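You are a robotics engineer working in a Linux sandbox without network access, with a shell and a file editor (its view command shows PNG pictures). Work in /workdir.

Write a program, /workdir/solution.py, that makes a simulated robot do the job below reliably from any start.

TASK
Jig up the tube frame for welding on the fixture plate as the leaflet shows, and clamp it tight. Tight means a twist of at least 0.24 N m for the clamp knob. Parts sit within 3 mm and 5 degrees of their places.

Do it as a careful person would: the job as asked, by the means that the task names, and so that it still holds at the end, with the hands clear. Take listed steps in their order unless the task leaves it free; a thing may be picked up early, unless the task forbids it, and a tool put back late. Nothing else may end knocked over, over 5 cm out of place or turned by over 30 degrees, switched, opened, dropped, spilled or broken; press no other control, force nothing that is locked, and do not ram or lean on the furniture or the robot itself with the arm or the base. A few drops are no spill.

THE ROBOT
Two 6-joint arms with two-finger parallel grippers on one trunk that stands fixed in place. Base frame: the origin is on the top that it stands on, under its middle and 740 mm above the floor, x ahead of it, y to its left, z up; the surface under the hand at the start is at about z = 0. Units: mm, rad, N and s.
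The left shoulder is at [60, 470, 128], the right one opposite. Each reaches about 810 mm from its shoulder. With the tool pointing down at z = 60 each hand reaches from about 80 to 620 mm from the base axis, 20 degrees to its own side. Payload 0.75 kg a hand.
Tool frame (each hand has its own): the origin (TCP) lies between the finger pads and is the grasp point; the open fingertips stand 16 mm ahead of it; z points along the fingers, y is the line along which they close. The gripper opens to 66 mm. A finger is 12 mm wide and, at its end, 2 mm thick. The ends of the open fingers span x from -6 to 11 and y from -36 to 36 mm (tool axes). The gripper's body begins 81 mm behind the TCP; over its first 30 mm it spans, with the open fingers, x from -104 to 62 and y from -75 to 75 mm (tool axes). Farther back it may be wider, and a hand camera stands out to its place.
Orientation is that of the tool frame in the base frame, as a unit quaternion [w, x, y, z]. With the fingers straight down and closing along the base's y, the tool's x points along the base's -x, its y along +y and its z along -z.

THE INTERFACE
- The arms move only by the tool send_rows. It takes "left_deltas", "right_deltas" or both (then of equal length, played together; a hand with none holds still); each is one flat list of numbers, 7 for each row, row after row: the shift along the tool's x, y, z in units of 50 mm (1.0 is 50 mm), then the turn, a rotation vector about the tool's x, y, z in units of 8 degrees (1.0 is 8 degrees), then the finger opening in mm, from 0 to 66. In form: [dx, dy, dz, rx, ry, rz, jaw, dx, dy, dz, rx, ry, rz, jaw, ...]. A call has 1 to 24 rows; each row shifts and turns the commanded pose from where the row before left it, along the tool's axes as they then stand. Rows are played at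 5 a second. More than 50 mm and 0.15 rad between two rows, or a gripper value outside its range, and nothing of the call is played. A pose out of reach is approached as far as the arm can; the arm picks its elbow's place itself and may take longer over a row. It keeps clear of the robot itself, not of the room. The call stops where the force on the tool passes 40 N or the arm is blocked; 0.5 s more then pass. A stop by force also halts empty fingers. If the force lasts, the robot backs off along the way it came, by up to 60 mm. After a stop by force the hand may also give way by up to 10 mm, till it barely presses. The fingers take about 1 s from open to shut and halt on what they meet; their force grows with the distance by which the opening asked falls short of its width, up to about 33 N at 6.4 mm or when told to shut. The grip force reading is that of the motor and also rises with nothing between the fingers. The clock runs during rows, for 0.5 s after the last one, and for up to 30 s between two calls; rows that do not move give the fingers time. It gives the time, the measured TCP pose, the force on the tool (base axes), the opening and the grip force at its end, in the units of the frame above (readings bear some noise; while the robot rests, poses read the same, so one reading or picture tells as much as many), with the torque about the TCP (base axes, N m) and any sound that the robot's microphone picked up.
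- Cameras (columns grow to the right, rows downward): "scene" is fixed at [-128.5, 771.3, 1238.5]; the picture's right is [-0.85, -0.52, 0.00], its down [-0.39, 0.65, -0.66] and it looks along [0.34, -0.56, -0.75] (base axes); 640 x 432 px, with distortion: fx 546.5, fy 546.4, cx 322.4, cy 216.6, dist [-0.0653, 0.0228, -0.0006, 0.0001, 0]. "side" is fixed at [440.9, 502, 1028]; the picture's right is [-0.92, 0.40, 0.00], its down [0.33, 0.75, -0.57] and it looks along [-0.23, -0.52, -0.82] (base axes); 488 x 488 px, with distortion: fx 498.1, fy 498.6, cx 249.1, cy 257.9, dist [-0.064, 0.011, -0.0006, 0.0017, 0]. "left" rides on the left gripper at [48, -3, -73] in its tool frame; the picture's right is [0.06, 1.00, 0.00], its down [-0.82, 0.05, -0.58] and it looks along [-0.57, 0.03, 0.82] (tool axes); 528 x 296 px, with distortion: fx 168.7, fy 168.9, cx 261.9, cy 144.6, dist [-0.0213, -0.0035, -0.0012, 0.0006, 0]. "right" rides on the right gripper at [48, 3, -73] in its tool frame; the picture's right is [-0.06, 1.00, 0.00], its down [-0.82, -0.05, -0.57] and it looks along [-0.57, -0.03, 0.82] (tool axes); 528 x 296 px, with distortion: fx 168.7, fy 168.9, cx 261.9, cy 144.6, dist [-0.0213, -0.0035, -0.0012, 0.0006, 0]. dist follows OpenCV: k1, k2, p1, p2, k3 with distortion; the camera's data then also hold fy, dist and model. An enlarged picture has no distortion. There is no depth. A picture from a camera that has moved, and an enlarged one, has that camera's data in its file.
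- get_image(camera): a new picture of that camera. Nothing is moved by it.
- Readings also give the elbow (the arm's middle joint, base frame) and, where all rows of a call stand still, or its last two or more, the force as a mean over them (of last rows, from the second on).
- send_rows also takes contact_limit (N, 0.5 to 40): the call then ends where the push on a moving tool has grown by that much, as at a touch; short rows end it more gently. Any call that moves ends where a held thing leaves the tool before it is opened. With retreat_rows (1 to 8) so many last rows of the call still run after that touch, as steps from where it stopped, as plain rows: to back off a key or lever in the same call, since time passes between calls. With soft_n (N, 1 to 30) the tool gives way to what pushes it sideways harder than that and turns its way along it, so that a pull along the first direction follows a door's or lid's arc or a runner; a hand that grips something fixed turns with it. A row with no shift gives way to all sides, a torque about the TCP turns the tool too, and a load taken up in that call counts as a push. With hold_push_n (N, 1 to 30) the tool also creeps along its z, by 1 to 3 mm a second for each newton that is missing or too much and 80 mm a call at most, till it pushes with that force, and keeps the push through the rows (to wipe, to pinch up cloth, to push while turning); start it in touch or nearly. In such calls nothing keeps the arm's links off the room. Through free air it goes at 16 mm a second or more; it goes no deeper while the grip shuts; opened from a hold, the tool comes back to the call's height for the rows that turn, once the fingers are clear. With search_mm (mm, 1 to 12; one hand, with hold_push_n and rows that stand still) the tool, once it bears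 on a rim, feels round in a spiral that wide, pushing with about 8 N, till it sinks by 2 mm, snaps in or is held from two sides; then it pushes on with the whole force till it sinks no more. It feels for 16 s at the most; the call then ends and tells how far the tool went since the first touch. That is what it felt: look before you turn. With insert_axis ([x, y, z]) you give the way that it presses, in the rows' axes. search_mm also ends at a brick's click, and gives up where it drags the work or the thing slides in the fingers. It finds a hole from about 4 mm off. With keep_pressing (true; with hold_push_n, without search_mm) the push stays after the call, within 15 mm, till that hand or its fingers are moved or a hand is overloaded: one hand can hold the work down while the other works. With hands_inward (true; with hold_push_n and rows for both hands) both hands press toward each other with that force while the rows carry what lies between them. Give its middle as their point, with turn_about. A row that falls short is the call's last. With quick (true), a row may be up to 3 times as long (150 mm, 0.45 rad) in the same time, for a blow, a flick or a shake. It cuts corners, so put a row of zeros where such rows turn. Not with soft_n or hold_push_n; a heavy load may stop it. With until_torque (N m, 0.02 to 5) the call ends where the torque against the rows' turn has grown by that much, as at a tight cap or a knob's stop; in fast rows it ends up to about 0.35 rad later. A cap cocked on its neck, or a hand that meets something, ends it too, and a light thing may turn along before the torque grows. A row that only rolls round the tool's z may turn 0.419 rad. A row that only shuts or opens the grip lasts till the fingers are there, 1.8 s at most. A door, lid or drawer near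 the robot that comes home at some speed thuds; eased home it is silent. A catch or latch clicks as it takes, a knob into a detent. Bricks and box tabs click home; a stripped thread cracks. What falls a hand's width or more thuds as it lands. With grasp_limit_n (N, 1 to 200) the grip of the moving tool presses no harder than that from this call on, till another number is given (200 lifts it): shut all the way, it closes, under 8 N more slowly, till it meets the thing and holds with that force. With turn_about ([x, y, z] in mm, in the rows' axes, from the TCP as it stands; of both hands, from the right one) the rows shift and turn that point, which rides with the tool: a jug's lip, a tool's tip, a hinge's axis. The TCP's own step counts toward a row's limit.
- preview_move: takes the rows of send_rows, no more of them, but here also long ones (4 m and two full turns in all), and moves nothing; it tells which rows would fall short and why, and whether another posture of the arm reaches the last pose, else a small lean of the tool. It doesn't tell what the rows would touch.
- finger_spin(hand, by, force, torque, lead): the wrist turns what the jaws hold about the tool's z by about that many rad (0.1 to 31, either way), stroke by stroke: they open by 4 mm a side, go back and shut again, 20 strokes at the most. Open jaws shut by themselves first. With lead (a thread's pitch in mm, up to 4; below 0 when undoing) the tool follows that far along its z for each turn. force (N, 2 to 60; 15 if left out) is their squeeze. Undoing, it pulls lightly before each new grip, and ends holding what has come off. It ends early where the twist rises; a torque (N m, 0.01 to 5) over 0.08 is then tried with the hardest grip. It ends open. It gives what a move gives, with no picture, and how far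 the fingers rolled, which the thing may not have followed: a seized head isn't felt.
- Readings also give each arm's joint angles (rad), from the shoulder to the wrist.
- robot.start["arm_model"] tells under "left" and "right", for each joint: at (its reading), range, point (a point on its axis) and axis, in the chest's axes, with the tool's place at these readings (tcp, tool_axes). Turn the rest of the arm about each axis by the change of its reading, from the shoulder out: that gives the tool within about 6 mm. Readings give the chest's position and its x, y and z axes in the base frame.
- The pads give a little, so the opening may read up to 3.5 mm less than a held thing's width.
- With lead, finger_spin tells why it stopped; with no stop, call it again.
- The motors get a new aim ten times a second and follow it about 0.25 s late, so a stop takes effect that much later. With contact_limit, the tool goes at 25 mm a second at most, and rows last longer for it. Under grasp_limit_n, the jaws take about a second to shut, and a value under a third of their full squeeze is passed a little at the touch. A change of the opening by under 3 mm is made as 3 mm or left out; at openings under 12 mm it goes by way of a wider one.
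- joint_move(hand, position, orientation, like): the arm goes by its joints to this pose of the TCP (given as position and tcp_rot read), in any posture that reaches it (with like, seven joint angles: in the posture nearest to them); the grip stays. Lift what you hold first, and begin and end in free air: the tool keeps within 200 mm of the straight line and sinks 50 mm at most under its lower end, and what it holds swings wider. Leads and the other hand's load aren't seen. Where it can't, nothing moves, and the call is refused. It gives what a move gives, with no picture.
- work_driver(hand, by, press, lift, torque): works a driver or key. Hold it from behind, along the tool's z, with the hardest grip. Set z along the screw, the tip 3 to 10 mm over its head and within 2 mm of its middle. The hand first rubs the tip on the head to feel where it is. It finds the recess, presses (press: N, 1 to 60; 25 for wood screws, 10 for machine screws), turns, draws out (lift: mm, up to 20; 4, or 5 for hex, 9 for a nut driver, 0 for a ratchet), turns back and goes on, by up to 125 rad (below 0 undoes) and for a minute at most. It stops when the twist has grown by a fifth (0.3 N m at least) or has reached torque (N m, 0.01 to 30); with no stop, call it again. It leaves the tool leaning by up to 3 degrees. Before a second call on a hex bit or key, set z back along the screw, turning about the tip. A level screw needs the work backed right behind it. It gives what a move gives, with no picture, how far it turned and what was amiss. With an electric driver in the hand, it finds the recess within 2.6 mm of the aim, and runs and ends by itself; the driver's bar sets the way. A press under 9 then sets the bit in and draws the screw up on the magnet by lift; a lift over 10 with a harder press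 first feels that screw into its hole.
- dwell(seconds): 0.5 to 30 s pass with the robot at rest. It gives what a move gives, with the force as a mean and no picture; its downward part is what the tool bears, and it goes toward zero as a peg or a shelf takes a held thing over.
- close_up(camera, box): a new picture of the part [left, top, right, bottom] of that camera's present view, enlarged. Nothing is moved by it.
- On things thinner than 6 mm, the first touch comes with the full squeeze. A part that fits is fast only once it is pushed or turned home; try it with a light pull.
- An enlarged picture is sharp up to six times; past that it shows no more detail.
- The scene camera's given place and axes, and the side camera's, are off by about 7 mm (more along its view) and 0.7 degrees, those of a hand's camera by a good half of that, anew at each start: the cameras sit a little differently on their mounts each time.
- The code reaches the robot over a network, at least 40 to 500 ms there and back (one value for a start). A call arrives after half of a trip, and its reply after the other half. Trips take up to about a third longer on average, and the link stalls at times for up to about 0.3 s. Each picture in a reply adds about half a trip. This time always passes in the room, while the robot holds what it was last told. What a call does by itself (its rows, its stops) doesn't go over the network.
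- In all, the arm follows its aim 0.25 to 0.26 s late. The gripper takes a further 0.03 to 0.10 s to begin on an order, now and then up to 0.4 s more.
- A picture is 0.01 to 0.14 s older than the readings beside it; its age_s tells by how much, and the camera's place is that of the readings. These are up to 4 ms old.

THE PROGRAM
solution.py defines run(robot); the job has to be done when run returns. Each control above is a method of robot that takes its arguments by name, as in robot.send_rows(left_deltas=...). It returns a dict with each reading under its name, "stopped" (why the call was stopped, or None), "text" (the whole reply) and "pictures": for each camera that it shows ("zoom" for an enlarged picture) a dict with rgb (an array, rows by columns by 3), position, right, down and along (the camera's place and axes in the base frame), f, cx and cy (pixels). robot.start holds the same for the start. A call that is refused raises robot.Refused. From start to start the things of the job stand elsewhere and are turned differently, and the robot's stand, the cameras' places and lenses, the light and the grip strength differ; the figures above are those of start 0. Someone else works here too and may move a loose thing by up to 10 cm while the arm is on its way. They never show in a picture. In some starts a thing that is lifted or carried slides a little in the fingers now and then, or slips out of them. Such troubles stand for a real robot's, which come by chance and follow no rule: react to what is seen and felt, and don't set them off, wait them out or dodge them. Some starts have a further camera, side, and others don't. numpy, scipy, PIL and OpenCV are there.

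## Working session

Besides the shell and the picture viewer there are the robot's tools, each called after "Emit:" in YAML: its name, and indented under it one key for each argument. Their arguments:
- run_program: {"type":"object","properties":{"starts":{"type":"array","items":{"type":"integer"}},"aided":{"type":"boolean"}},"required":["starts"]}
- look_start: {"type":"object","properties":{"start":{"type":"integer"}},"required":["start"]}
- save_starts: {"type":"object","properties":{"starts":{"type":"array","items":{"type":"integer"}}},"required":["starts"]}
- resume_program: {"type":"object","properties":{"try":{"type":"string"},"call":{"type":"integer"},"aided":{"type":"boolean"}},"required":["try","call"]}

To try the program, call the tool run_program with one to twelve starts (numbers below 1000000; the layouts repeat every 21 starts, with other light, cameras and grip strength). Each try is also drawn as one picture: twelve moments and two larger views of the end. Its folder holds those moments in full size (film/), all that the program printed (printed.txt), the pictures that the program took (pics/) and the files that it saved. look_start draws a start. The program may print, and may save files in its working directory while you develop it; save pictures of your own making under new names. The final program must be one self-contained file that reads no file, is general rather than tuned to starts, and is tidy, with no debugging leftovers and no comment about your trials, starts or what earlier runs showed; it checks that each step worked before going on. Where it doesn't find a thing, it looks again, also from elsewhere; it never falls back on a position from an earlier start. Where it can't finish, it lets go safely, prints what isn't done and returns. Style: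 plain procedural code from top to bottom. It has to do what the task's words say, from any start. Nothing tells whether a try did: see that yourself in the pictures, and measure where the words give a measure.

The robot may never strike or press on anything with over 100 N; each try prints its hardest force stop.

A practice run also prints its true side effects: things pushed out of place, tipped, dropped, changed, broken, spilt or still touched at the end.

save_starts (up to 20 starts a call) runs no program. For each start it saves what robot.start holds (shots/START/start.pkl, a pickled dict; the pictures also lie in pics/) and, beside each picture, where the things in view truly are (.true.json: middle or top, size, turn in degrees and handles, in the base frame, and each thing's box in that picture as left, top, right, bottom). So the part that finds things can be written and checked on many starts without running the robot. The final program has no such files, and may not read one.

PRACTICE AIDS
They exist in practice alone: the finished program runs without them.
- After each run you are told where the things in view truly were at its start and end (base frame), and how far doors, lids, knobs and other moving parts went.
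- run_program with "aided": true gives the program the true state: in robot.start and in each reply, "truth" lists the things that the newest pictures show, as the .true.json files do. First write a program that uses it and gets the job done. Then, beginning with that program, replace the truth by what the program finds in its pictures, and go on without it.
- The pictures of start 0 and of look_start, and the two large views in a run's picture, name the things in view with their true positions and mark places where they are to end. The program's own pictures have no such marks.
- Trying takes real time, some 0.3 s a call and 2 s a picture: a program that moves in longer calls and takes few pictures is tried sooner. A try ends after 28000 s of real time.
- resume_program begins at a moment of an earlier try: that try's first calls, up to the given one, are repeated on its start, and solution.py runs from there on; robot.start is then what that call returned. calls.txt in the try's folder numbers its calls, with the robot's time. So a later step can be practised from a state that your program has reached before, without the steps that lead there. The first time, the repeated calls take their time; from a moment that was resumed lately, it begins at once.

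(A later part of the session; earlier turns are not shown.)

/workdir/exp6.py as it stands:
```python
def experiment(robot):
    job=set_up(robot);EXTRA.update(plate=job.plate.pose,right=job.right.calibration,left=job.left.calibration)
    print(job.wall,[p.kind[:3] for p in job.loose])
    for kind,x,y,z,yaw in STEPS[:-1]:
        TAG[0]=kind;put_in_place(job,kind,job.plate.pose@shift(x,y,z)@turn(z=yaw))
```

```bash
cd /workdir && cat build.sh && wc -l src/*.py dev_common.py exp6.py && cat src/a_base.py
```

```text
#!/bin/bash
cat src/*.py dev_common.py $1 > solution.py
cat src/*.py > core.py
python3 -c "import ast;ast.parse(open('solution.py').read())"
  225 src/a_base.py
  223 src/b_vision.py
   43 src/c_parts.py
  132 src/d_calib.py
  149 src/e_spot.py
  316 src/f_hand.py
   79 src/g_job.py
   40 dev_common.py
    5 exp6.py
 1212 total
import itertools
from types import SimpleNamespace

import cv2
import numpy as np
from scipy import ndimage
from scipy.optimize import least_squares
from scipy.spatial import ConvexHull


# ---------------------------------------------------------------- poses

DOWN = np.diag([-1.0, 1.0, -1.0, 1.0])


def pose(rotation, position):
    matrix = np.eye(4)
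    matrix[:3, :3], matrix[:3, 3] = rotation, position
    return matrix


def shift(x=0.0, y=0.0, z=0.0):
    return pose(np.eye(3), (x, y, z))


def rotation_of(vector):
    return cv2.Rodrigues(np.asarray(vector, float))[0]


def vector_of(rotation):
    """The rotation vector of a rotation of less than half a turn."""
    skew = np.array([rotation[2, 1] - rotation[1, 2], rotation[0, 2] - rotation[2, 0],
                     rotation[1, 0] - rotation[0, 1]]) / 2
    sine = np.linalg.norm(skew)
    angle = np.arctan2(sine, (np.trace(rotation[:3, :3]) - 1) / 2)
    return skew if sine < 1e-9 else skew * angle / sine


def turn(x=0.0, y=0.0, z=0.0):
    """A pose that only turns, by a rotation vector in degrees."""
    return pose(rotation_of(np.radians([x, y, z])), 0)


def nudge(six):
    return pose(rotation_of(six[3:]), six[:3])


def six_of(matrix):
    return np.r_[matrix[:3, 3], vector_of(matrix)]


def inverse(matrix):
    return pose(matrix[:3, :3].T, -matrix[:3, :3].T @ matrix[:3, 3])


def carry(matrix, points):
    return np.asarray(points, float) @ matrix[:3, :3].T + matrix[:3, 3]


def heading(matrix):
    return np.degrees(np.arctan2(matrix[1, 0], matrix[0, 0]))


def wrap(degrees, period=360):
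    return (degrees + period / 2) % period - period / 2


def squared_up(rotation):
    left, _, right = np.linalg.svd(rotation)
    return left @ right


def hand_pose(position, yaw=0.0, pitch=0.0, roll=0.0):
    """The tool pointing down; a positive pitch leans its top away from the camera's side."""
    return shift(*position) @ turn(z=yaw) @ turn(y=pitch) @ turn(x=roll) @ DOWN


# ---------------------------------------------------------------- the arms

JOINTS = [0, 1, 3, 4, 5, 6]
OPEN = 66.0
# How far each joint stays off its command after it has turned down (first row) and up (second row).
LAG = np.array([[4.0, 23.0, 7.0, -2.0, 4.5, 8.5], [-4.0, -7.0, -4.0, -10.0, -2.5, -0.5]]) / 1000

# What is calibrated for each arm, with the spread expected of it.
OFFSETS, SAG, MOUNT, STAND = slice(0, 6), slice(6, 12), slice(12, 18), slice(18, 22)
CALIBRATION_SPREAD = np.r_[np.radians([0.001, 1, 1, 3, 3, 3]), np.radians([0.001, 0.5, 0.5, 0.5, 0.5, 0.001]),
                           3, 3, 5, np.radians([0.3, 0.3, 0.3]), 40, 40, 4, 0.1]


class Trouble(Exception):
    """A step that could not be done."""


def make_arm(robot, name):
    model = robot.start["arm_model"][name]
    chest = np.array(robot.start["chest position"]) * [0, 0, 1]
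    axes = np.array(model["axis"])[JOINTS]
    arm = SimpleNamespace(
        robot=robot, name=name, rest=np.array(model["at"])[JOINTS],
        points=np.array(model["point"])[JOINTS] + chest,
        axes=axes / np.linalg.norm(axes, axis=1)[:, None],
        tool=pose(squared_up(np.array(model["tool_axes"]).T), np.array(model["tcp"]) + chest),
        calibration=np.zeros(22), sightings=[], greys=np.zeros((0, 3)),
        jaw=OPEN, held=None, trim=np.eye(4), lag=LAG.copy())
    take_reading(arm, robot.start)
    arm.aim = arm.read
    arm.lens = view_of(robot.start["pictures"][name])
    arm.mount = inverse(arm.read) @ arm.lens.pose
    return arm


def chain(arm, angles):
    """The tool's pose at these joint angles, and how each joint moves it."""
    matrix, points, axes = np.eye(4), [], []
    for point, axis, angle in zip(arm.points, arm.axes, angles - arm.rest):
        points.append(carry(matrix, point))
        axes.append(matrix[:3, :3] @ axis)
        rotation = rotation_of(axis * angle)
        matrix = matrix @ pose(rotation, point - rotation @ point)
    matrix = matrix @ arm.tool
    return matrix, np.r_[np.cross(axes, matrix[:3, 3] - np.array(points)).T, np.array(axes).T]


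def true_tool(arm, angles, calibration=None):
    """Where the tool truly is when the motors read these angles."""
    known = arm.calibration if calibration is None else calibration
    lever = -chain(arm, angles)[1][2] / 300
    x, y, z, yaw = known[STAND]
    return nudge([x, y, z, 0, 0, yaw]) @ chain(arm, angles + known[OFFSETS] + known[SAG] * lever)[0]


def miss(goal, actual):
    return np.r_[goal[:3, 3] - actual[:3, 3], vector_of(goal[:3, :3] @ actual[:3, :3].T)]


def angles_for(arm, goal, truly=True):
    """Joint angles that bring the tool to a pose, or None where it is out of reach."""
    side = 1 if arm.name == "right" else -1
    wrist = carry(goal, [0, 0, -200]) - arm.points[1]
    bearing = np.arctan2(wrist[1], wrist[0])
    angles = np.array([side * bearing, 0, 1.7, 0, 1.4, side * (bearing - np.radians(heading(goal @ DOWN)))])
    for _ in range(40):
        matrix, jacobian = chain(arm, angles)
        error = miss(goal, arm.trim @ true_tool(arm, angles) if truly else matrix)
        if np.abs(error * [1, 1, 1, 200, 200, 200]).max() < 0.01:
            return angles if angles[2] > 0.3 and abs(angles[5]) < 3.0 else None
        step = np.linalg.lstsq(jacobian, error, rcond=None)[0]
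        angles = angles + step / max(1, np.abs(step).max() / 0.3)
    return None


def take_reading(arm, reply):
    """Keep a reply's readings; the joint angles are sharpened with the finer reading of the tool."""
    w, *xyz = reply[arm.name + "_tcp_rot"]
    half = np.arctan2(np.linalg.norm(xyz), w)
    arm.read = pose(rotation_of(2 * half * np.array(xyz) / np.linalg.norm(xyz)), reply[arm.name + "_position"])
    angles = np.array(reply[arm.name + "_joint angles"])[JOINTS]
    matrix, jacobian = chain(arm, angles)
    weight = np.array([10, 10, 10, 1200, 1200, 1200])
    arm.angles = angles + np.linalg.lstsq(np.r_[jacobian * weight[:, None], np.eye(6) * 2000],
                                          np.r_[miss(arm.read, matrix) * weight, np.zeros(6)], rcond=None)[0]
    arm.gap = reply[arm.name + "_finger_gap"]
    arm.force = np.array(reply[arm.name + "_force"])


def where(arm):
    return arm.trim @ true_tool(arm, arm.angles)


def between(first, second, share):
    """A pose on the straight way between two; the wrist never turns through its stop."""
    turned = (1 - share) * vector_of(first @ DOWN) + share * vector_of(second @ DOWN)
    return pose(rotation_of(turned), (1 - share) * first[:3, 3] + share * second[:3, 3]) @ DOWN


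def play(arm, aims, jaw=None, **options):
    """Send commanded poses, one to a row. Gives the last reply."""
    arm.jaw = arm.jaw if jaw is None else float(jaw)
    for first in range(0, len(aims), 24):
        rows = []
        for aim in aims[first:first + 24]:
            step = six_of(inverse(arm.aim) @ aim)
            rows += [*(step[:3] / 50), *(np.degrees(step[3:]) / 8), arm.jaw]
            arm.aim = aim
        reply = arm.robot.send_rows(**{arm.name + "_deltas": [float(value) for value in rows]}, **options)
        take_reading(arm, reply)
        if reply["stopped"]:
            arm.aim = arm.read
        if arm.held and arm.gap < 2 * SIZES[arm.held.kind][1] - 9:
            raise Trouble("the %s slipped out of the fingers" % arm.held.kind)
        if reply["stopped"]:
            raise Trouble(reply["stopped"])
    return reply


def steps_to(first, second, pace):
    distance = np.linalg.norm(second[:3, 3] - first[:3, 3])
    angle = np.linalg.norm(vector_of(second @ DOWN) - vector_of(first @ DOWN))
    count = int(max(1, np.ceil(distance / pace), np.ceil(angle / 0.14)))
    return [between(first, second, (k + 1) / count) for k in range(count)]


def command_for(arm, angles, way):
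    """The command that brings each joint to its angle against its friction, coming the given way (-1 to 1)."""
    return chain(arm, angles - (arm.lag[0] * (1 - way) + arm.lag[1] * (1 + way)) / 2)[0]


def move(arm, *goals, pace=40, jaw=None, rest=1, learn=True):
    """Go through true poses along straight lines, leading each joint by what its friction holds back."""
    aims, angles = [arm.aim], arm.angles
    for goal in goals:
        start, angles = angles, angles_for(arm, goal)
        if angles is None:
            raise Trouble("a pose is out of the %s arm's reach" % arm.name)
        way = np.clip((angles - start) / 0.0007, -1, 1)
        if pace < 20:
            aims += steps_to(aims[-1], command_for(arm, start, way), 40)
        aims += steps_to(aims[-1], command_for(arm, angles, way), pace)
    reply = play(arm, aims[1:] + aims[-1:] * rest, jaw)
    if learn and rest:
        for row, sign in enumerate((-1, 1)):
            arm.lag[row] += (way == sign) * 0.4 * (arm.angles - angles)
        arm.lag = np.clip(arm.lag, LAG - 0.012, LAG + 0.012)
    return reply
```

```bash
cd /workdir && cat src/b_vision.py src/c_parts.py
```

```text
# ---------------------------------------------------------------- pictures

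def camera_pose(picture):
    axes = np.array([picture["right"], picture["down"], picture["along"]]).T
    return pose(squared_up(axes), picture["position"])


def view_of(picture):
    """A picture in linear light, in which blur does not shift an edge, with its camera's data."""
    return SimpleNamespace(
        image=(picture["rgb"].astype(np.float32) / 255) ** 2.2, pose=camera_pose(picture),
        focal=np.array([picture["f"], picture.get("fy", picture["f"])]),
        middle=np.array([picture["cx"], picture["cy"]]) - 0.5,
        lens=np.array(picture.get("dist", np.zeros(5)), float), fingers=[])


def look(arm, box=None):
    """A view from the hand's camera, or an enlarged part of it, with the camera's true pose."""
    if box is None:
        view = view_of(arm.robot.get_image(camera=arm.name)["pictures"][arm.name])
    else:
        view = view_of(arm.robot.close_up(camera=arm.name, box=[int(edge) for edge in box])["pictures"]["zoom"])
    view.angles, view.gap = arm.angles, arm.gap
    view.read = inverse(chain(arm, arm.angles)[0]) @ view.pose
    return locate_view(arm, view)


def look_at(arm, points, margin=6):
    """An enlarged view that holds these points of the base frame, as far as the camera sees them."""
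    lens = SimpleNamespace(**vars(arm.lens))
    lens.pose = where(arm) @ arm.mount @ nudge(arm.calibration[MOUNT])
    size = np.array(lens.image.shape[1::-1])
    pixels = np.clip(project(lens, points), 0, size)
    half = size * np.clip(((np.ptp(pixels, axis=0) + 2 * margin) / size).max(), 1 / 6, 0.95) / 2
    middle = np.clip((pixels.min(0) + pixels.max(0)) / 2, half, size - half)
    return look(arm, np.r_[middle - half, middle + half].round())


def locate_view(arm, view):
    view.white = np.median(arm.greys, axis=0) if len(arm.greys) else np.zeros(3)
    view.mount = arm.mount @ nudge(arm.calibration[MOUNT])
    view.pose = arm.trim @ true_tool(arm, view.angles) @ view.read @ nudge(arm.calibration[MOUNT])
    view.fingers = [(inverse(view.mount) @ turn(z=side) @ shift(y=view.gap / 2), solid)
                    for side in (0, 180) for solid in FINGER]
    return view


def to_pixels(view, local):
    depth = np.maximum(local[..., 2], 1.0)
    x, y = local[..., 0] / depth, local[..., 1] / depth
    k1, k2, p1, p2, k3 = view.lens
    square = np.minimum(x * x + y * y, 4.5)
    gain = 1 + square * (k1 + square * (k2 + square * k3))
    bent = np.stack([x * gain + 2 * p1 * x * y + p2 * (square + 2 * x * x),
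                     y * gain + p1 * (square + 2 * y * y) + 2 * p2 * x * y], -1)
    return bent * view.focal + view.middle


def project(view, points):
    return to_pixels(view, carry(inverse(view.pose), points))


def in_frame(view, pixels, margin):
    height, width = view.image.shape[:2]
    return ((pixels >= margin) & (pixels <= np.array([width, height]) - 1 - margin)).all(-1)


def sample(image, pixels):
    pixels = pixels.astype(np.float32)
    return cv2.remap(image, pixels[..., 0], pixels[..., 1], cv2.INTER_LINEAR, borderMode=cv2.BORDER_REPLICATE)


# ---------------------------------------------------------------- shapes

def solid_of(corners):
    """A convex solid, as the planes that bound it."""
    return np.unique(ConvexHull(corners).equations.round(6), axis=0)


def block(half_x, half_y, low, high):
    return solid_of(list(itertools.product((-half_x, half_x), (-half_y, half_y), (low, high))))


def circle(radius, z, x=0.0, y=0.0, count=32):
    """Points along an edge: each row holds a point and the edge's direction there."""
    angle = (np.arange(count) + 0.5) * 2 * np.pi / count
    cos, sin = np.cos(angle), np.sin(angle)
    return np.c_[x + radius * cos, y + radius * sin, np.full(count, z), -sin, cos, np.zeros(count)]


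def drum(radius, low, high, x=0.0):
    return solid_of(np.r_[circle(radius, low, x, count=16), circle(radius, high, x, count=16)][:, :3])


def segment(start, end, spacing=2.5):
    start, end = np.array(start, float), np.array(end, float)
    length = np.linalg.norm(end - start)
    share = np.linspace(1.5, length - 1.5, max(2, int(length / spacing)))[:, None] / length
    return np.c_[start + share * (end - start), np.tile((end - start) / length, (len(share), 1))]


def rectangle(half_x, half_y, z):
    return np.concatenate([segment((-half_x, side * half_y, z), (half_x, side * half_y, z), 3.0) for side in (-1, 1)]
                          + [segment((side * half_x, -half_y, z), (side * half_x, half_y, z), 1.5) for side in (-1, 1)])


def flanks(eye, radius, low, high, x=0.0):
    """The two lines along which an upright cylinder is outlined, seen from the eye."""
    distance = np.hypot(eye[0] - x, eye[1])
    if distance < 1.2 * radius:
        return np.zeros((0, 6))
    angles = np.arctan2(eye[1], eye[0] - x) + np.arccos(radius / distance) * np.array([-1, 1])
    feet = np.c_[x + radius * np.cos(angles), radius * np.sin(angles)]
    return np.concatenate([segment((*foot, low), (*foot, high), 1.5) for foot in feet])


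def blocked(eye, points, solid, margin):
    """Which of the points the solid, grown by the margin, hides from the eye."""
    room = margin - solid[:, 3] - solid[:, :3] @ eye
    rate = (points - eye) @ solid[:, :3].T
    reach = room / np.where(np.abs(rate) < 1e-9, 1e-9, rate)
    enter = np.where(rate < -1e-9, reach, 0).max(1)
    return enter < np.where(rate >= -1e-9, reach, 1).min(1).clip(max=1)


def visible(view, points, others, margin=1.0):
    """Which points (base frame) are in the picture, with neither a finger nor one of the others in front."""
    local = carry(inverse(view.pose), points)
    seen = in_frame(view, to_pixels(view, local), 3) & (local[:, 2] > 20)
    screens = [(view.pose @ place, solid, 1.5) for place, solid in view.fingers]
    screens += [(other.pose, solid, margin) for other in others for solid in SHAPES[other.kind].solids]
    for place, solid, grown in screens:
        back = inverse(place)
        seen[seen] = ~blocked(carry(back, view.pose[:3, 3]), carry(back, points[seen]), solid, grown)
    return seen


def edges_in_view(view, kind, place, others):
    """The edge points of a thing, in its own frame, that this view can see."""
    shape = SHAPES[kind]
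    eye = carry(inverse(place), view.pose[:3, 3])
    edges = np.concatenate([shape.edges] + [flanks(eye, *cylinder) for cylinder in shape.cylinders])
    for solid in shape.solids:
        edges = edges[~blocked(eye, edges[:, :3], solid, -0.15)]
    return edges[visible(view, carry(place, edges[:, :3]), others)]


# ---------------------------------------------------------------- fitting shapes to pictures

def contrast_across(view, local, ahead, reach):
    """Pixels of edge points, their normals, steps along these and the picture's slope and level there."""
    pixels = to_pixels(view, local)
    along = to_pixels(view, ahead) - pixels
    normals = along[:, ::-1] * [1, -1] / (np.linalg.norm(along, axis=1)[:, None] + 1e-9)
    steps = np.arange(-reach - 2.5, reach + 2.6, 0.5)
    profile = sample(view.image, pixels[:, None] + steps[None, :, None] * normals[:, None])
    slope = np.linalg.norm(ndimage.gaussian_filter1d(profile, 1.7, axis=1, order=1), axis=2) * 2
    level = np.linalg.norm(ndimage.gaussian_filter1d(profile, 3.0, axis=1), axis=2) + 0.015
    return pixels, normals, steps, slope, level


def nearest_edges(view, local, ahead, reach):
    """For each point the best edge across it within reach (pixels): place, normal and clearness."""
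    pixels, normals, steps, slope, level = contrast_across(view, local, ahead, reach)
    inner = slope[:, 1:-1]
    peak = (inner >= slope[:, :-2]) & (inner > slope[:, 2:]) & (np.abs(steps[1:-1]) <= reach)
    clear = np.where(peak, np.clip((inner / level[:, 1:-1] - 0.025) / 0.12, 0, 1), 0)
    best = (clear * np.exp(-(steps[1:-1] / reach) ** 2)).argmax(1)
    rows = np.arange(len(best))
    before, at, after = slope[rows, best], slope[rows, best + 1], slope[rows, best + 2]
    offset = steps[best + 1] + 0.25 * np.clip((before - after) / np.minimum(before - 2 * at + after, -1e-9), -1, 1)
    return pixels + normals * offset[:, None], normals, clear[rows, best]


def fit_pose(views, kind, start, spread, others=(), reaches=(2.5, 1.5, 1.0, 0.6, 0.4), expected=None):
    """Fit a thing's edges to the views. The spread (mm and degrees, in its own frame) says how far it may
    lie from the expected pose; the reaches (mm) say how far its edges are sought, round by round."""
    expected = start if expected is None else expected
    stiffness = np.diag(1 / np.r_[spread[:3], np.radians(spread[3:])] ** 2)
    place, result = start, SimpleNamespace(pose=start, share=0.0, count=0, information=np.zeros((6, 6)), marks=[])
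    for reach in reaches:
        marks = []
        for view in views:
            edges = edges_in_view(view, kind, place, others)
            if len(edges):
                local = inverse(view.pose) @ place
                points = carry(local, edges[:, :3])
                scale = view.focal[0] / np.median(points[:, 2])
                span = max(1.5, round(2 * reach * scale) / 2)
                marks.append((view, edges[:, :3], span,
                              *nearest_edges(view, points, carry(local, edges[:, :3] + 0.1 * edges[:, 3:]), span)))
        if not marks:
            return result
        spans = np.concatenate([np.full(len(mark[1]), mark[2]) for mark in marks])
        clear = np.concatenate([mark[5] for mark in marks])
        for _ in range(3):
            errors = edge_errors(marks, place)
            slopes = np.array([(errors - edge_errors(marks, place @ nudge(step))) / step.sum()
                               for step in np.diag([0.01] * 3 + [1e-4] * 3)]).T
            weights = clear / (1 + (3 * errors / spans) ** 2) ** 2 / (0.6 * spans) ** 2
            information = (slopes.T * weights) @ slopes
            pull = (slopes.T * weights) @ errors - stiffness @ six_of(inverse(expected) @ place)
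            place = place @ nudge(np.linalg.solve(information + stiffness, pull))
        good = (clear > 0.15) & (np.abs(errors) < 0.6 * spans)
        result = SimpleNamespace(pose=place, share=good.mean(), count=good.sum(), information=information, marks=marks)
    return result


def edge_errors(marks, place):
    return np.concatenate([((found - project(view, carry(place, points))) * normals).sum(1)
                           for view, points, _, found, normals, _ in marks])


def from_above(view, corner, size, z, grain, others=()):
    """The view laid onto a level plane (rows along x, columns along y), and where it shows that plane."""
    grid = np.stack(np.meshgrid(*[corner[k] + grain * np.arange(int(size[k] / grain)) for k in (0, 1)], [z],
                                indexing="ij"), -1)[:, :, 0]
    coarse = grid[::2, ::2]
    seen = visible(view, coarse.reshape(-1, 3), others, 2).reshape(coarse.shape[:2])
    seen = seen.repeat(2, 0).repeat(2, 1)[:grid.shape[0], :grid.shape[1]]
    return sample(view.image, project(view, grid)), seen


# ---------------------------------------------------------------- the things of the job

PLATE_TOP, RACK_TOP = 32.0, 20.0
HOLES = np.array([(x, y, 0.0) for x in range(-100, 101, 50) for y in range(-125, 126, 50)])
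BUSHES = (HOLES[:, 0] == 0) & (np.abs(HOLES[:, 1]) == 75)

FINGER = [solid_of([(x, y, z) for back, front, thick, z in levels for x in (back, front) for y in (0, thick)])
          for levels in ([(-2, 11, 2, 16), (-22, 25, 22, -45)], [(-25, 29, 23, -42), (-25, 29, 26, -85)])]


def lobes(z):
    """The outline of the knob's six-lobed head."""
    angle = (np.arange(48) + 0.5) * np.pi / 24
    points = [np.c_[np.cos(at), np.sin(at), 0 * at] * (16.6 + 1.4 * np.cos(6 * at))[:, None] for at in (angle, angle + 0.01)]
    ahead = points[1] - points[0]
    return np.c_[points[0] + [0, 0, z], ahead / np.linalg.norm(ahead, axis=1)[:, None]]


def bar(half_x, half_y, height, *marks):
    return SimpleNamespace(edges=np.concatenate([rectangle(half_x, half_y, 0), *marks]),
                           solids=[block(half_x, half_y, -height, 0)], cylinders=[])


# The origin of each thing is the middle of its top, and its x runs along its length.
SHAPES = {
    "plate": SimpleNamespace(
        edges=np.concatenate([circle(9.5 if bush else 8.17, 0, x, y, 20) for (x, y, _), bush in zip(HOLES, BUSHES)]),
        solids=[block(125, 150, -PLATE_TOP, -1.2)], cylinders=[]),
    "stop": SimpleNamespace(
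        edges=np.concatenate([circle(10.5, 0), circle(12, -1.5), circle(12, -20)]),
        solids=[drum(11.9, -20, -1.5)], cylinders=[(12, -19, -2)]),
    "fence": bar(75, 12, 13, circle(5, 0, -50, count=24), circle(5, 0, 50, count=24)),
    "long tube": bar(112, 12, 25),
    "short tube": bar(62, 12, 25),
    "strap": bar(85, 11, 10, circle(5, 0)),
    "knob": SimpleNamespace(edges=np.concatenate([lobes(-1), lobes(-13)]), solids=[drum(15, -13, -1)], cylinders=[]),
}


def thing(kind, place, score=1.0):
    return SimpleNamespace(kind=kind, pose=place, score=score)
```

```bash
cd /workdir && cat src/d_calib.py src/e_spot.py
```

```text
# ---------------------------------------------------------------- finding the plate and calibrating the arms

BENCH_CORNER, BENCH_SIZE = np.array([40.0, -640.0]), np.array([560.0, 940.0])


def peaks(score, size, floor):
    found = np.argwhere((score == ndimage.maximum_filter(score, size)) & (score > floor))
    return found[np.argsort(-score[tuple(found.T)])]


def spot_plate(view):
    """The plate's pose from its grid of holes, or None unless all four sides of the grid are seen."""
    top, seen = from_above(view, BENCH_CORNER, BENCH_SIZE, PLATE_TOP, 2)
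    grey = np.log(top + 0.004).mean(2)
    dark = seen * (ndimage.gaussian_filter(grey, 6) - ndimage.gaussian_filter(grey, 2))
    near = ndimage.gaussian_filter(ndimage.maximum_filter(np.clip(dark, 0.1, 0.4), 5), 1.5)
    best_score = 0
    for yaw, scale in itertools.product(range(-45, 46, 3), (0.92, 0.96, 1, 1.04, 1.08)):
        offsets = np.round(carry(turn(z=yaw), HOLES[~BUSHES])[:, :2] * scale / 2).astype(int)
        score = sum(np.roll(near, -offset, (0, 1)) for offset in offsets)[50:-50, 60:-60]
        if score.max() > best_score:
            middle = np.add(np.unravel_index(score.argmax(), score.shape), (50, 60))
            best_score, cells = score.max(), middle + offsets
            guess = shift(*(BENCH_CORNER + 2 * middle), PLATE_TOP) @ turn(z=yaw)
    holes, spots = [], []
    for hole, cell in zip(HOLES[~BUSHES], cells):
        patch = dark[max(cell[0] - 6, 0):cell[0] + 7, max(cell[1] - 6, 0):cell[1] + 7]
        if patch.shape == (13, 13) and patch[1:-1, 1:-1].max() >= max(patch.max(), 0.2):
            holes.append(hole)
            spots.append([*(BENCH_CORNER + 2 * (cell - 6 + np.unravel_index(patch.argmax(), patch.shape))), PLATE_TOP])
    if len(holes) < 16:
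        return None
    holes, pixels = np.array(holes), project(view, spots)
    fit = least_squares(lambda six: (project(view, carry(guess @ nudge(six), holes)) - pixels).ravel(),
                        np.zeros(6), loss="cauchy", x_scale=[1, 1, 1, 0.003, 0.003, 0.003])
    holes = holes[np.hypot(*fit.fun.reshape(-1, 2).T) < 2]
    sides = [(holes[:, axis] == end).sum() for axis, end in ((0, -100), (0, 100), (1, -125), (1, 125))]
    return guess @ nudge(fit.x) if min(sides) >= 2 else None


def search_shift(views, kind, start, moves, others):
    """Of the given small moves of a thing, the pose whose edges lie best on those of the views."""
    scores = np.zeros(len(moves))
    for view in views:
        edges = edges_in_view(view, kind, start, others)
        edges = edges[::1 + len(edges) // 200]
        soft = cv2.GaussianBlur(view.image, (0, 0), 1.3)
        level = np.linalg.norm(cv2.GaussianBlur(view.image, (0, 0), 2.5), axis=2, keepdims=True) + 0.015
        slope_y, slope_x = [slope / level for slope in np.gradient(soft, axis=(0, 1))]
        if len(edges):
            places = inverse(view.pose) @ start @ np.array(moves)
            pixels, ahead = [to_pixels(view, points @ places[:, :3, :3].transpose(0, 2, 1) + places[:, None, :3, 3])
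                             for points in (edges[:, :3], edges[:, :3] + 0.1 * edges[:, 3:])]
            along = (ahead - pixels) / (np.linalg.norm(ahead - pixels, axis=2, keepdims=True) + 1e-9)
            across = sample(slope_x, pixels) * along[..., 1:] - sample(slope_y, pixels) * along[..., :1]
            scores += (np.tanh(np.linalg.norm(across, axis=2) / 0.12) * in_frame(view, pixels, 1)).sum(1)
    return start @ moves[scores.argmax()]


def sight_plate(arm, plate, view, start, others=(), doubt=0.0):
    """Fit the plate in a view and keep what that tells about the arm. Gives whether it was seen."""
    if doubt:
        steps = np.arange(-doubt, doubt + 0.1, 1.5)
        start = search_shift([view], "plate", start, [shift(x, y) for x in steps for y in steps], others)
    reaches = (4, 3, 2, 1.5, 1, 0.7) if doubt else (1.5, 1, 0.7)
    fit = fit_pose([view], "plate", start, np.array([3, 3, 3, 1, 1, 1]) * (3 if doubt else 0.5), others, reaches)
    if fit.count < 40 or fit.share < 0.6:
        return False
    floor = np.diag(np.r_[np.full(3, 0.12), np.radians([0.03] * 3)] ** 2)
    doubts = np.linalg.inv(fit.information + np.eye(6) * 1e-4) + floor
    arm.sightings.append((view.angles, view.read, inverse(view.pose) @ fit.pose, np.linalg.cholesky(np.linalg.inv(doubts)).T))
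    between_holes = carry(fit.pose, list(itertools.product(range(-75, 76, 50), range(-100, 101, 50), [0])))
    pixels = project(view, between_holes[visible(view, between_holes, others)])
    greys = np.log(sample(cv2.blur(view.image, (5, 5)), pixels[None])[0] + 0.002)
    arm.greys = np.r_[arm.greys, greys - greys[:, 1:2]]
    recalibrate(arm, plate)
    return True


def recalibrate(arm, plate):
    """Find the joint offsets, sag, camera mount and stand that explain all sightings of the plate."""
    def errors(known):
        rows = [weight @ six_of(inverse(true_tool(arm, angles, known) @ read @ nudge(known[MOUNT]) @ seen) @ plate.pose)
                for angles, read, seen, weight in arm.sightings]
        return np.concatenate(rows + [known / CALIBRATION_SPREAD])

    arm.calibration = least_squares(errors, arm.calibration, x_scale=CALIBRATION_SPREAD, max_nfev=6).x


# Poses from which each arm sights the plate: the tool's place from the plate's middle, then yaw, pitch and roll.
SIGHTS = {
    "right": [((-45, 0, 130), 0, 0, 0), ((0, 0, 70), 0, 25, 0), ((0, -70, 70), 90, -15, 0), ((70, -70, 70), 90, 20, 0),
              ((-60, 80, 70), -90, 20, 0), ((-60, -60, 70), 0, -25, -20), ((20, 80, 70), 0, 0, 20)],
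    "left": [((-20, 170, 150), -90, -15, 0), ((0, 150, 70), -90, -25, 0), ((-50, 150, 70), -20, 0, -20),
             ((30, 170, 70), -140, -10, 15), ((0, 170, 80), -90, 0, 0), ((-70, 140, 70), 10, 10, -25)]}
HOME = {"left": hand_pose((300, 440, 240)), "right": hand_pose((300, -400, 240))}


def find_plate(arm):
    """Look for the plate from above the bench, and from elsewhere if need be."""
    for position in ((220, -215, 280), (160, -200, 280), (280, -200, 260), (220, -130, 250), (220, -300, 280)):
        move(arm, hand_pose(position), rest=2)
        view = look(arm)
        seen = spot_plate(view)
        if seen is not None:
            plate = thing("plate", shift(*seen[:2, 3], PLATE_TOP) @ turn(z=heading(seen)))
            if sight_plate(arm, plate, view, seen, doubt=3):
                return plate
    raise Trouble("the fixture plate was not found")


def calibrate(arm, plate):
    """Sight the plate from several sides to learn where the arm's tool and camera truly are."""
    for offset, *angles in SIGHTS[arm.name]:
        goal = hand_pose(plate.pose[:3, 3] + offset, *angles)
        if angles_for(arm, goal) is not None:
            move(arm, goal, rest=2)
            if arm.sightings:
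                sight_plate(arm, plate, look(arm, (100, 0, 428, 184)), plate.pose, doubt=12)
            else:
                view = look(arm)
                seen = spot_plate(view)
                if seen is not None:
                    sight_plate(arm, plate, view, seen, doubt=3)
    if len(arm.sightings) < 3:
        raise Trouble("the %s arm could not be calibrated on the plate" % arm.name)
    if arm.name == "right":
        x, y, z, yaw = arm.calibration[STAND]
        plate.pose = inverse(nudge([x, y, 0, 0, 0, yaw])) @ plate.pose
        arm.calibration[STAND] = 0, 0, z, 0


# ---------------------------------------------------------------- spotting the parts

# Half length, half width and the height of the top where each kind of part is laid out.
SIZES = {"stop": (12, 12, 40), "fence": (75, 12, 33), "long tube": (112, 12.5, 25), "short tube": (62, 12.5, 25),
         "strap": (85, 11, 10), "knob": (17, 17, 75)}
TUBES = ("long tube", "short tube")
ROUND = ("stop", "knob")


def likeness(colours, white, kind):
    """How well each pixel has the colour of this kind of thing, from 0 to 1."""
    red, green, blue = np.moveaxis(np.log(colours + 0.002) - white, -1, 0)
    warm, yellow = red - green, green - blue
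    if kind == "stop":
        margin = np.minimum(yellow - warm - 0.72, 0.9 - warm)
    elif kind == "knob":
        margin = np.minimum(warm - 0.95 + 0.5 * (colours[..., 0] > 0.93), yellow - 1.2)
    elif kind == "fence":
        margin = warm - yellow - 0.5
    elif kind == "strap":
        margin = -np.maximum(warm, yellow) - 0.4
    elif kind == "wood":
        margin = np.minimum(np.minimum(yellow - 0.3, 0.9 - warm), 0.35 - np.abs(yellow - warm - 0.3))
    else:
        margin = np.minimum(0.22 - np.abs(warm), 0.33 - np.abs(yellow))
    return np.clip(0.5 + margin / 0.2, 0, 1)


def template(kind):
    """Points on a part's top, and four groups of points just outside it."""
    length, width, _ = SIZES[kind]
    if kind in ROUND:
        core = np.r_[circle(0.3 * width, 0, count=4), circle(0.72 * width, 0, count=8)]
        return core[:, :3], circle(width + 7, 0, count=24)[:, :3].reshape(4, 6, 3)
    core = np.array([(x, y, 0) for x in np.linspace(5 - length, length - 5, 10) for y in (-5, 5)])
    sides = [[(x, side * (width + 7), 0) for x in np.linspace(8 - length, length - 8, 6)] for side in (-1, 1)]
    ends = [[(side * (length + 8), y, 0) for y in np.linspace(-5, 5, 6)] for side in (-1, 1)]
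    return core, np.array(sides + ends)


def spot(view, kind, middle, reach, others, z=None):
    """Scored poses at which a part of this kind may lie, within reach of a point."""
    length, _, laid_out = SIZES[kind]
    z = laid_out if z is None else z
    corner = np.asarray(middle[:2]) - reach - length - 12
    top, seen = from_above(view, corner, np.full(2, 2 * (reach + length + 12)), z, 2, others)
    like, bright = likeness(top, view.white, kind), np.log(top[..., 1] + 0.002)
    if kind in TUBES and seen.any():
        like *= bright > np.median(bright[seen]) - 1.3
    layers = cv2.GaussianBlur(np.dstack([like * seen, bright * seen, seen]).astype(np.float32), (0, 0), 1.2)
    stride = 1 if kind in ROUND else 2
    stands_out = np.maximum(like - cv2.blur(like, (30, 30)), bright - cv2.blur(bright, (30, 30)))
    cells = stride * np.argwhere(((layers[..., 0] > 0.6) & (stands_out > 0.15))[::stride, ::stride])
    cells = cells[np.linalg.norm(corner + 2 * cells - middle[:2], axis=1) < reach][:30000]
    if not len(cells):
        return []
    core, outside = template(kind)
    yaws = [0] if kind in ROUND else np.arange(-90, 90, 3)
    scores = []
    for yaw in yaws:
        inner, outer = [sample(layers, cells[:, None, ::-1] + carry(turn(z=yaw), points.reshape(-1, 3))[:, 1::-1] / 2)
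                        for points in (core, outside)]
        inner, outer = inner.mean(1), outer.reshape(-1, 4, 6, 3)
        colour, shown = inner[:, 0] / (inner[:, 2] + 1e-3), outer[..., 2].mean(2)
        contrast = colour[:, None] - outer[..., 0].mean(2) / (shown + 1e-3)
        if kind in TUBES and z > PLATE_TOP + 10:
            around = np.where(outer[..., 2] > 0.5, outer[..., 1] / (outer[..., 2] + 1e-3), -9).max(2)
            contrast = np.maximum(contrast, 1.5 * ((inner[:, 1] / (inner[:, 2] + 1e-3))[:, None] - around))
        contrast = np.clip(contrast, 0, 1) * shown + 0.3 * (1 - shown)
        scores.append(colour ** 2 * inner[:, 2] * (0.7 * contrast.mean(1) + 0.3 * contrast.min(1)))
    best, score = np.argmax(scores, axis=0), np.max(scores, axis=0)
    return strongest([thing(kind, shift(*(corner + 2 * cells[k]), z) @ turn(z=yaws[best[k]]), score[k])
                      for k in np.argsort(-score)[:400] if score[k] > 0.3])


def overlap(first, second):
    """Whether two parts, seen from above, take up the same place."""
    points = carry(inverse(second.pose) @ first.pose, template(first.kind)[0])
    return (np.abs(points[:, :2]) < SIZES[second.kind][:2]).all(1).mean() > 0.15


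def strongest(things):
    """Of findings that are rivals for one place, the best."""
    kept = []
    for found in sorted(things, key=lambda found: -found.score):
        if not any(alike(found, other) and overlap(found, other) for other in kept):
            kept.append(found)
    return kept


def alike(first, second):
    return first.kind == second.kind or first.kind in TUBES and second.kind in TUBES


def shows_colour(view, part, others):
    """How much of a part's top has its colour in this view, or None where most of the top is hidden."""
    points = carry(part.pose, template(part.kind)[0])
    seen = visible(view, points, others)
    if seen.mean() < 0.6:
        return None
    return likeness(sample(view.image, project(view, points[seen])[None]), view.white, part.kind).mean()


def note(job, view, middle, reach, kinds=tuple(SIZES)):
    """Bring the list of loose parts up to date with what this view shows round a point."""
    screens = job.placed + [job.plate]
    for part in list(job.loose):
        colour = shows_colour(view, part, screens)
        if colour is not None and np.linalg.norm(part.pose[:2, 3] - view.pose[:2, 3]) < 260 and colour < 0.4:
            job.loose = [other for other in job.loose if other is not part]
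    for kind in sorted(kinds, key=lambda kind: -SIZES[kind][2]):
        knobs = [part for part in job.loose if part.kind == "knob" and kind == "stop"]
        found = spot(view, kind, middle, reach, screens + knobs)
        job.loose = strongest(job.loose + [part for part in found if part.score > 0.5 and on_bench(job, part)])


def on_bench(job, part):
    x, y = part.pose[:2, 3]
    return 60 < x < 620 and job.wall < y < (330 if part.kind in TUBES else 200)


def find_wall(job, view):
    """The wall stands where the wood of the bench ends on the right."""
    corner = np.array([180.0, -700.0])
    top, seen = from_above(view, corner, (340, 200), 0, 2)
    yellow = np.minimum(np.log((top[..., 1] + 0.002) / (top[..., 2] + 0.002)) + view.white[2], 0.7)
    shown = seen.sum(0) > 20
    rise = ndimage.gaussian_filter1d((yellow * seen).sum(0) / np.maximum(seen.sum(0), 1), 2, order=1)
    rise *= ndimage.minimum_filter1d(shown, 11)
    if rise.max() > 0.02:
        job.wall = corner[1] + 2 * rise.argmax()


def vantage(arm, point, yaw, height=265):
    """A pose from which the camera sees a strip of the bench through this point, clear of the fingers."""
    for pitch, lift in itertools.product((10, 0, -10, -20), (height, height - 60)):
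        ahead = 48 - lift * np.tan(np.radians(10 - pitch))
        goal = shift(*point, lift - 75) @ turn(z=yaw) @ hand_pose((ahead, 0, 0), 0, pitch)
        if angles_for(arm, goal) is not None and min(goal[1, 3], carry(goal, [0, 0, -100])[1]) > -505:
            return goal
    return None


# The strips of the bench, each with the arm that looks at it and the way its camera faces.
STRIPS = [("right", (470, -170), 0), ("right", (330, -530), 90), ("right", (330, -430), 90), ("right", (290, -10), 90),
          ("left", (300, 70), -90), ("left", (300, 180), -90), ("right", (130, -200), 0),
          ("right", (300, -300), 90), ("right", (300, -150), 90), ("left", (300, 280), -90)]
```

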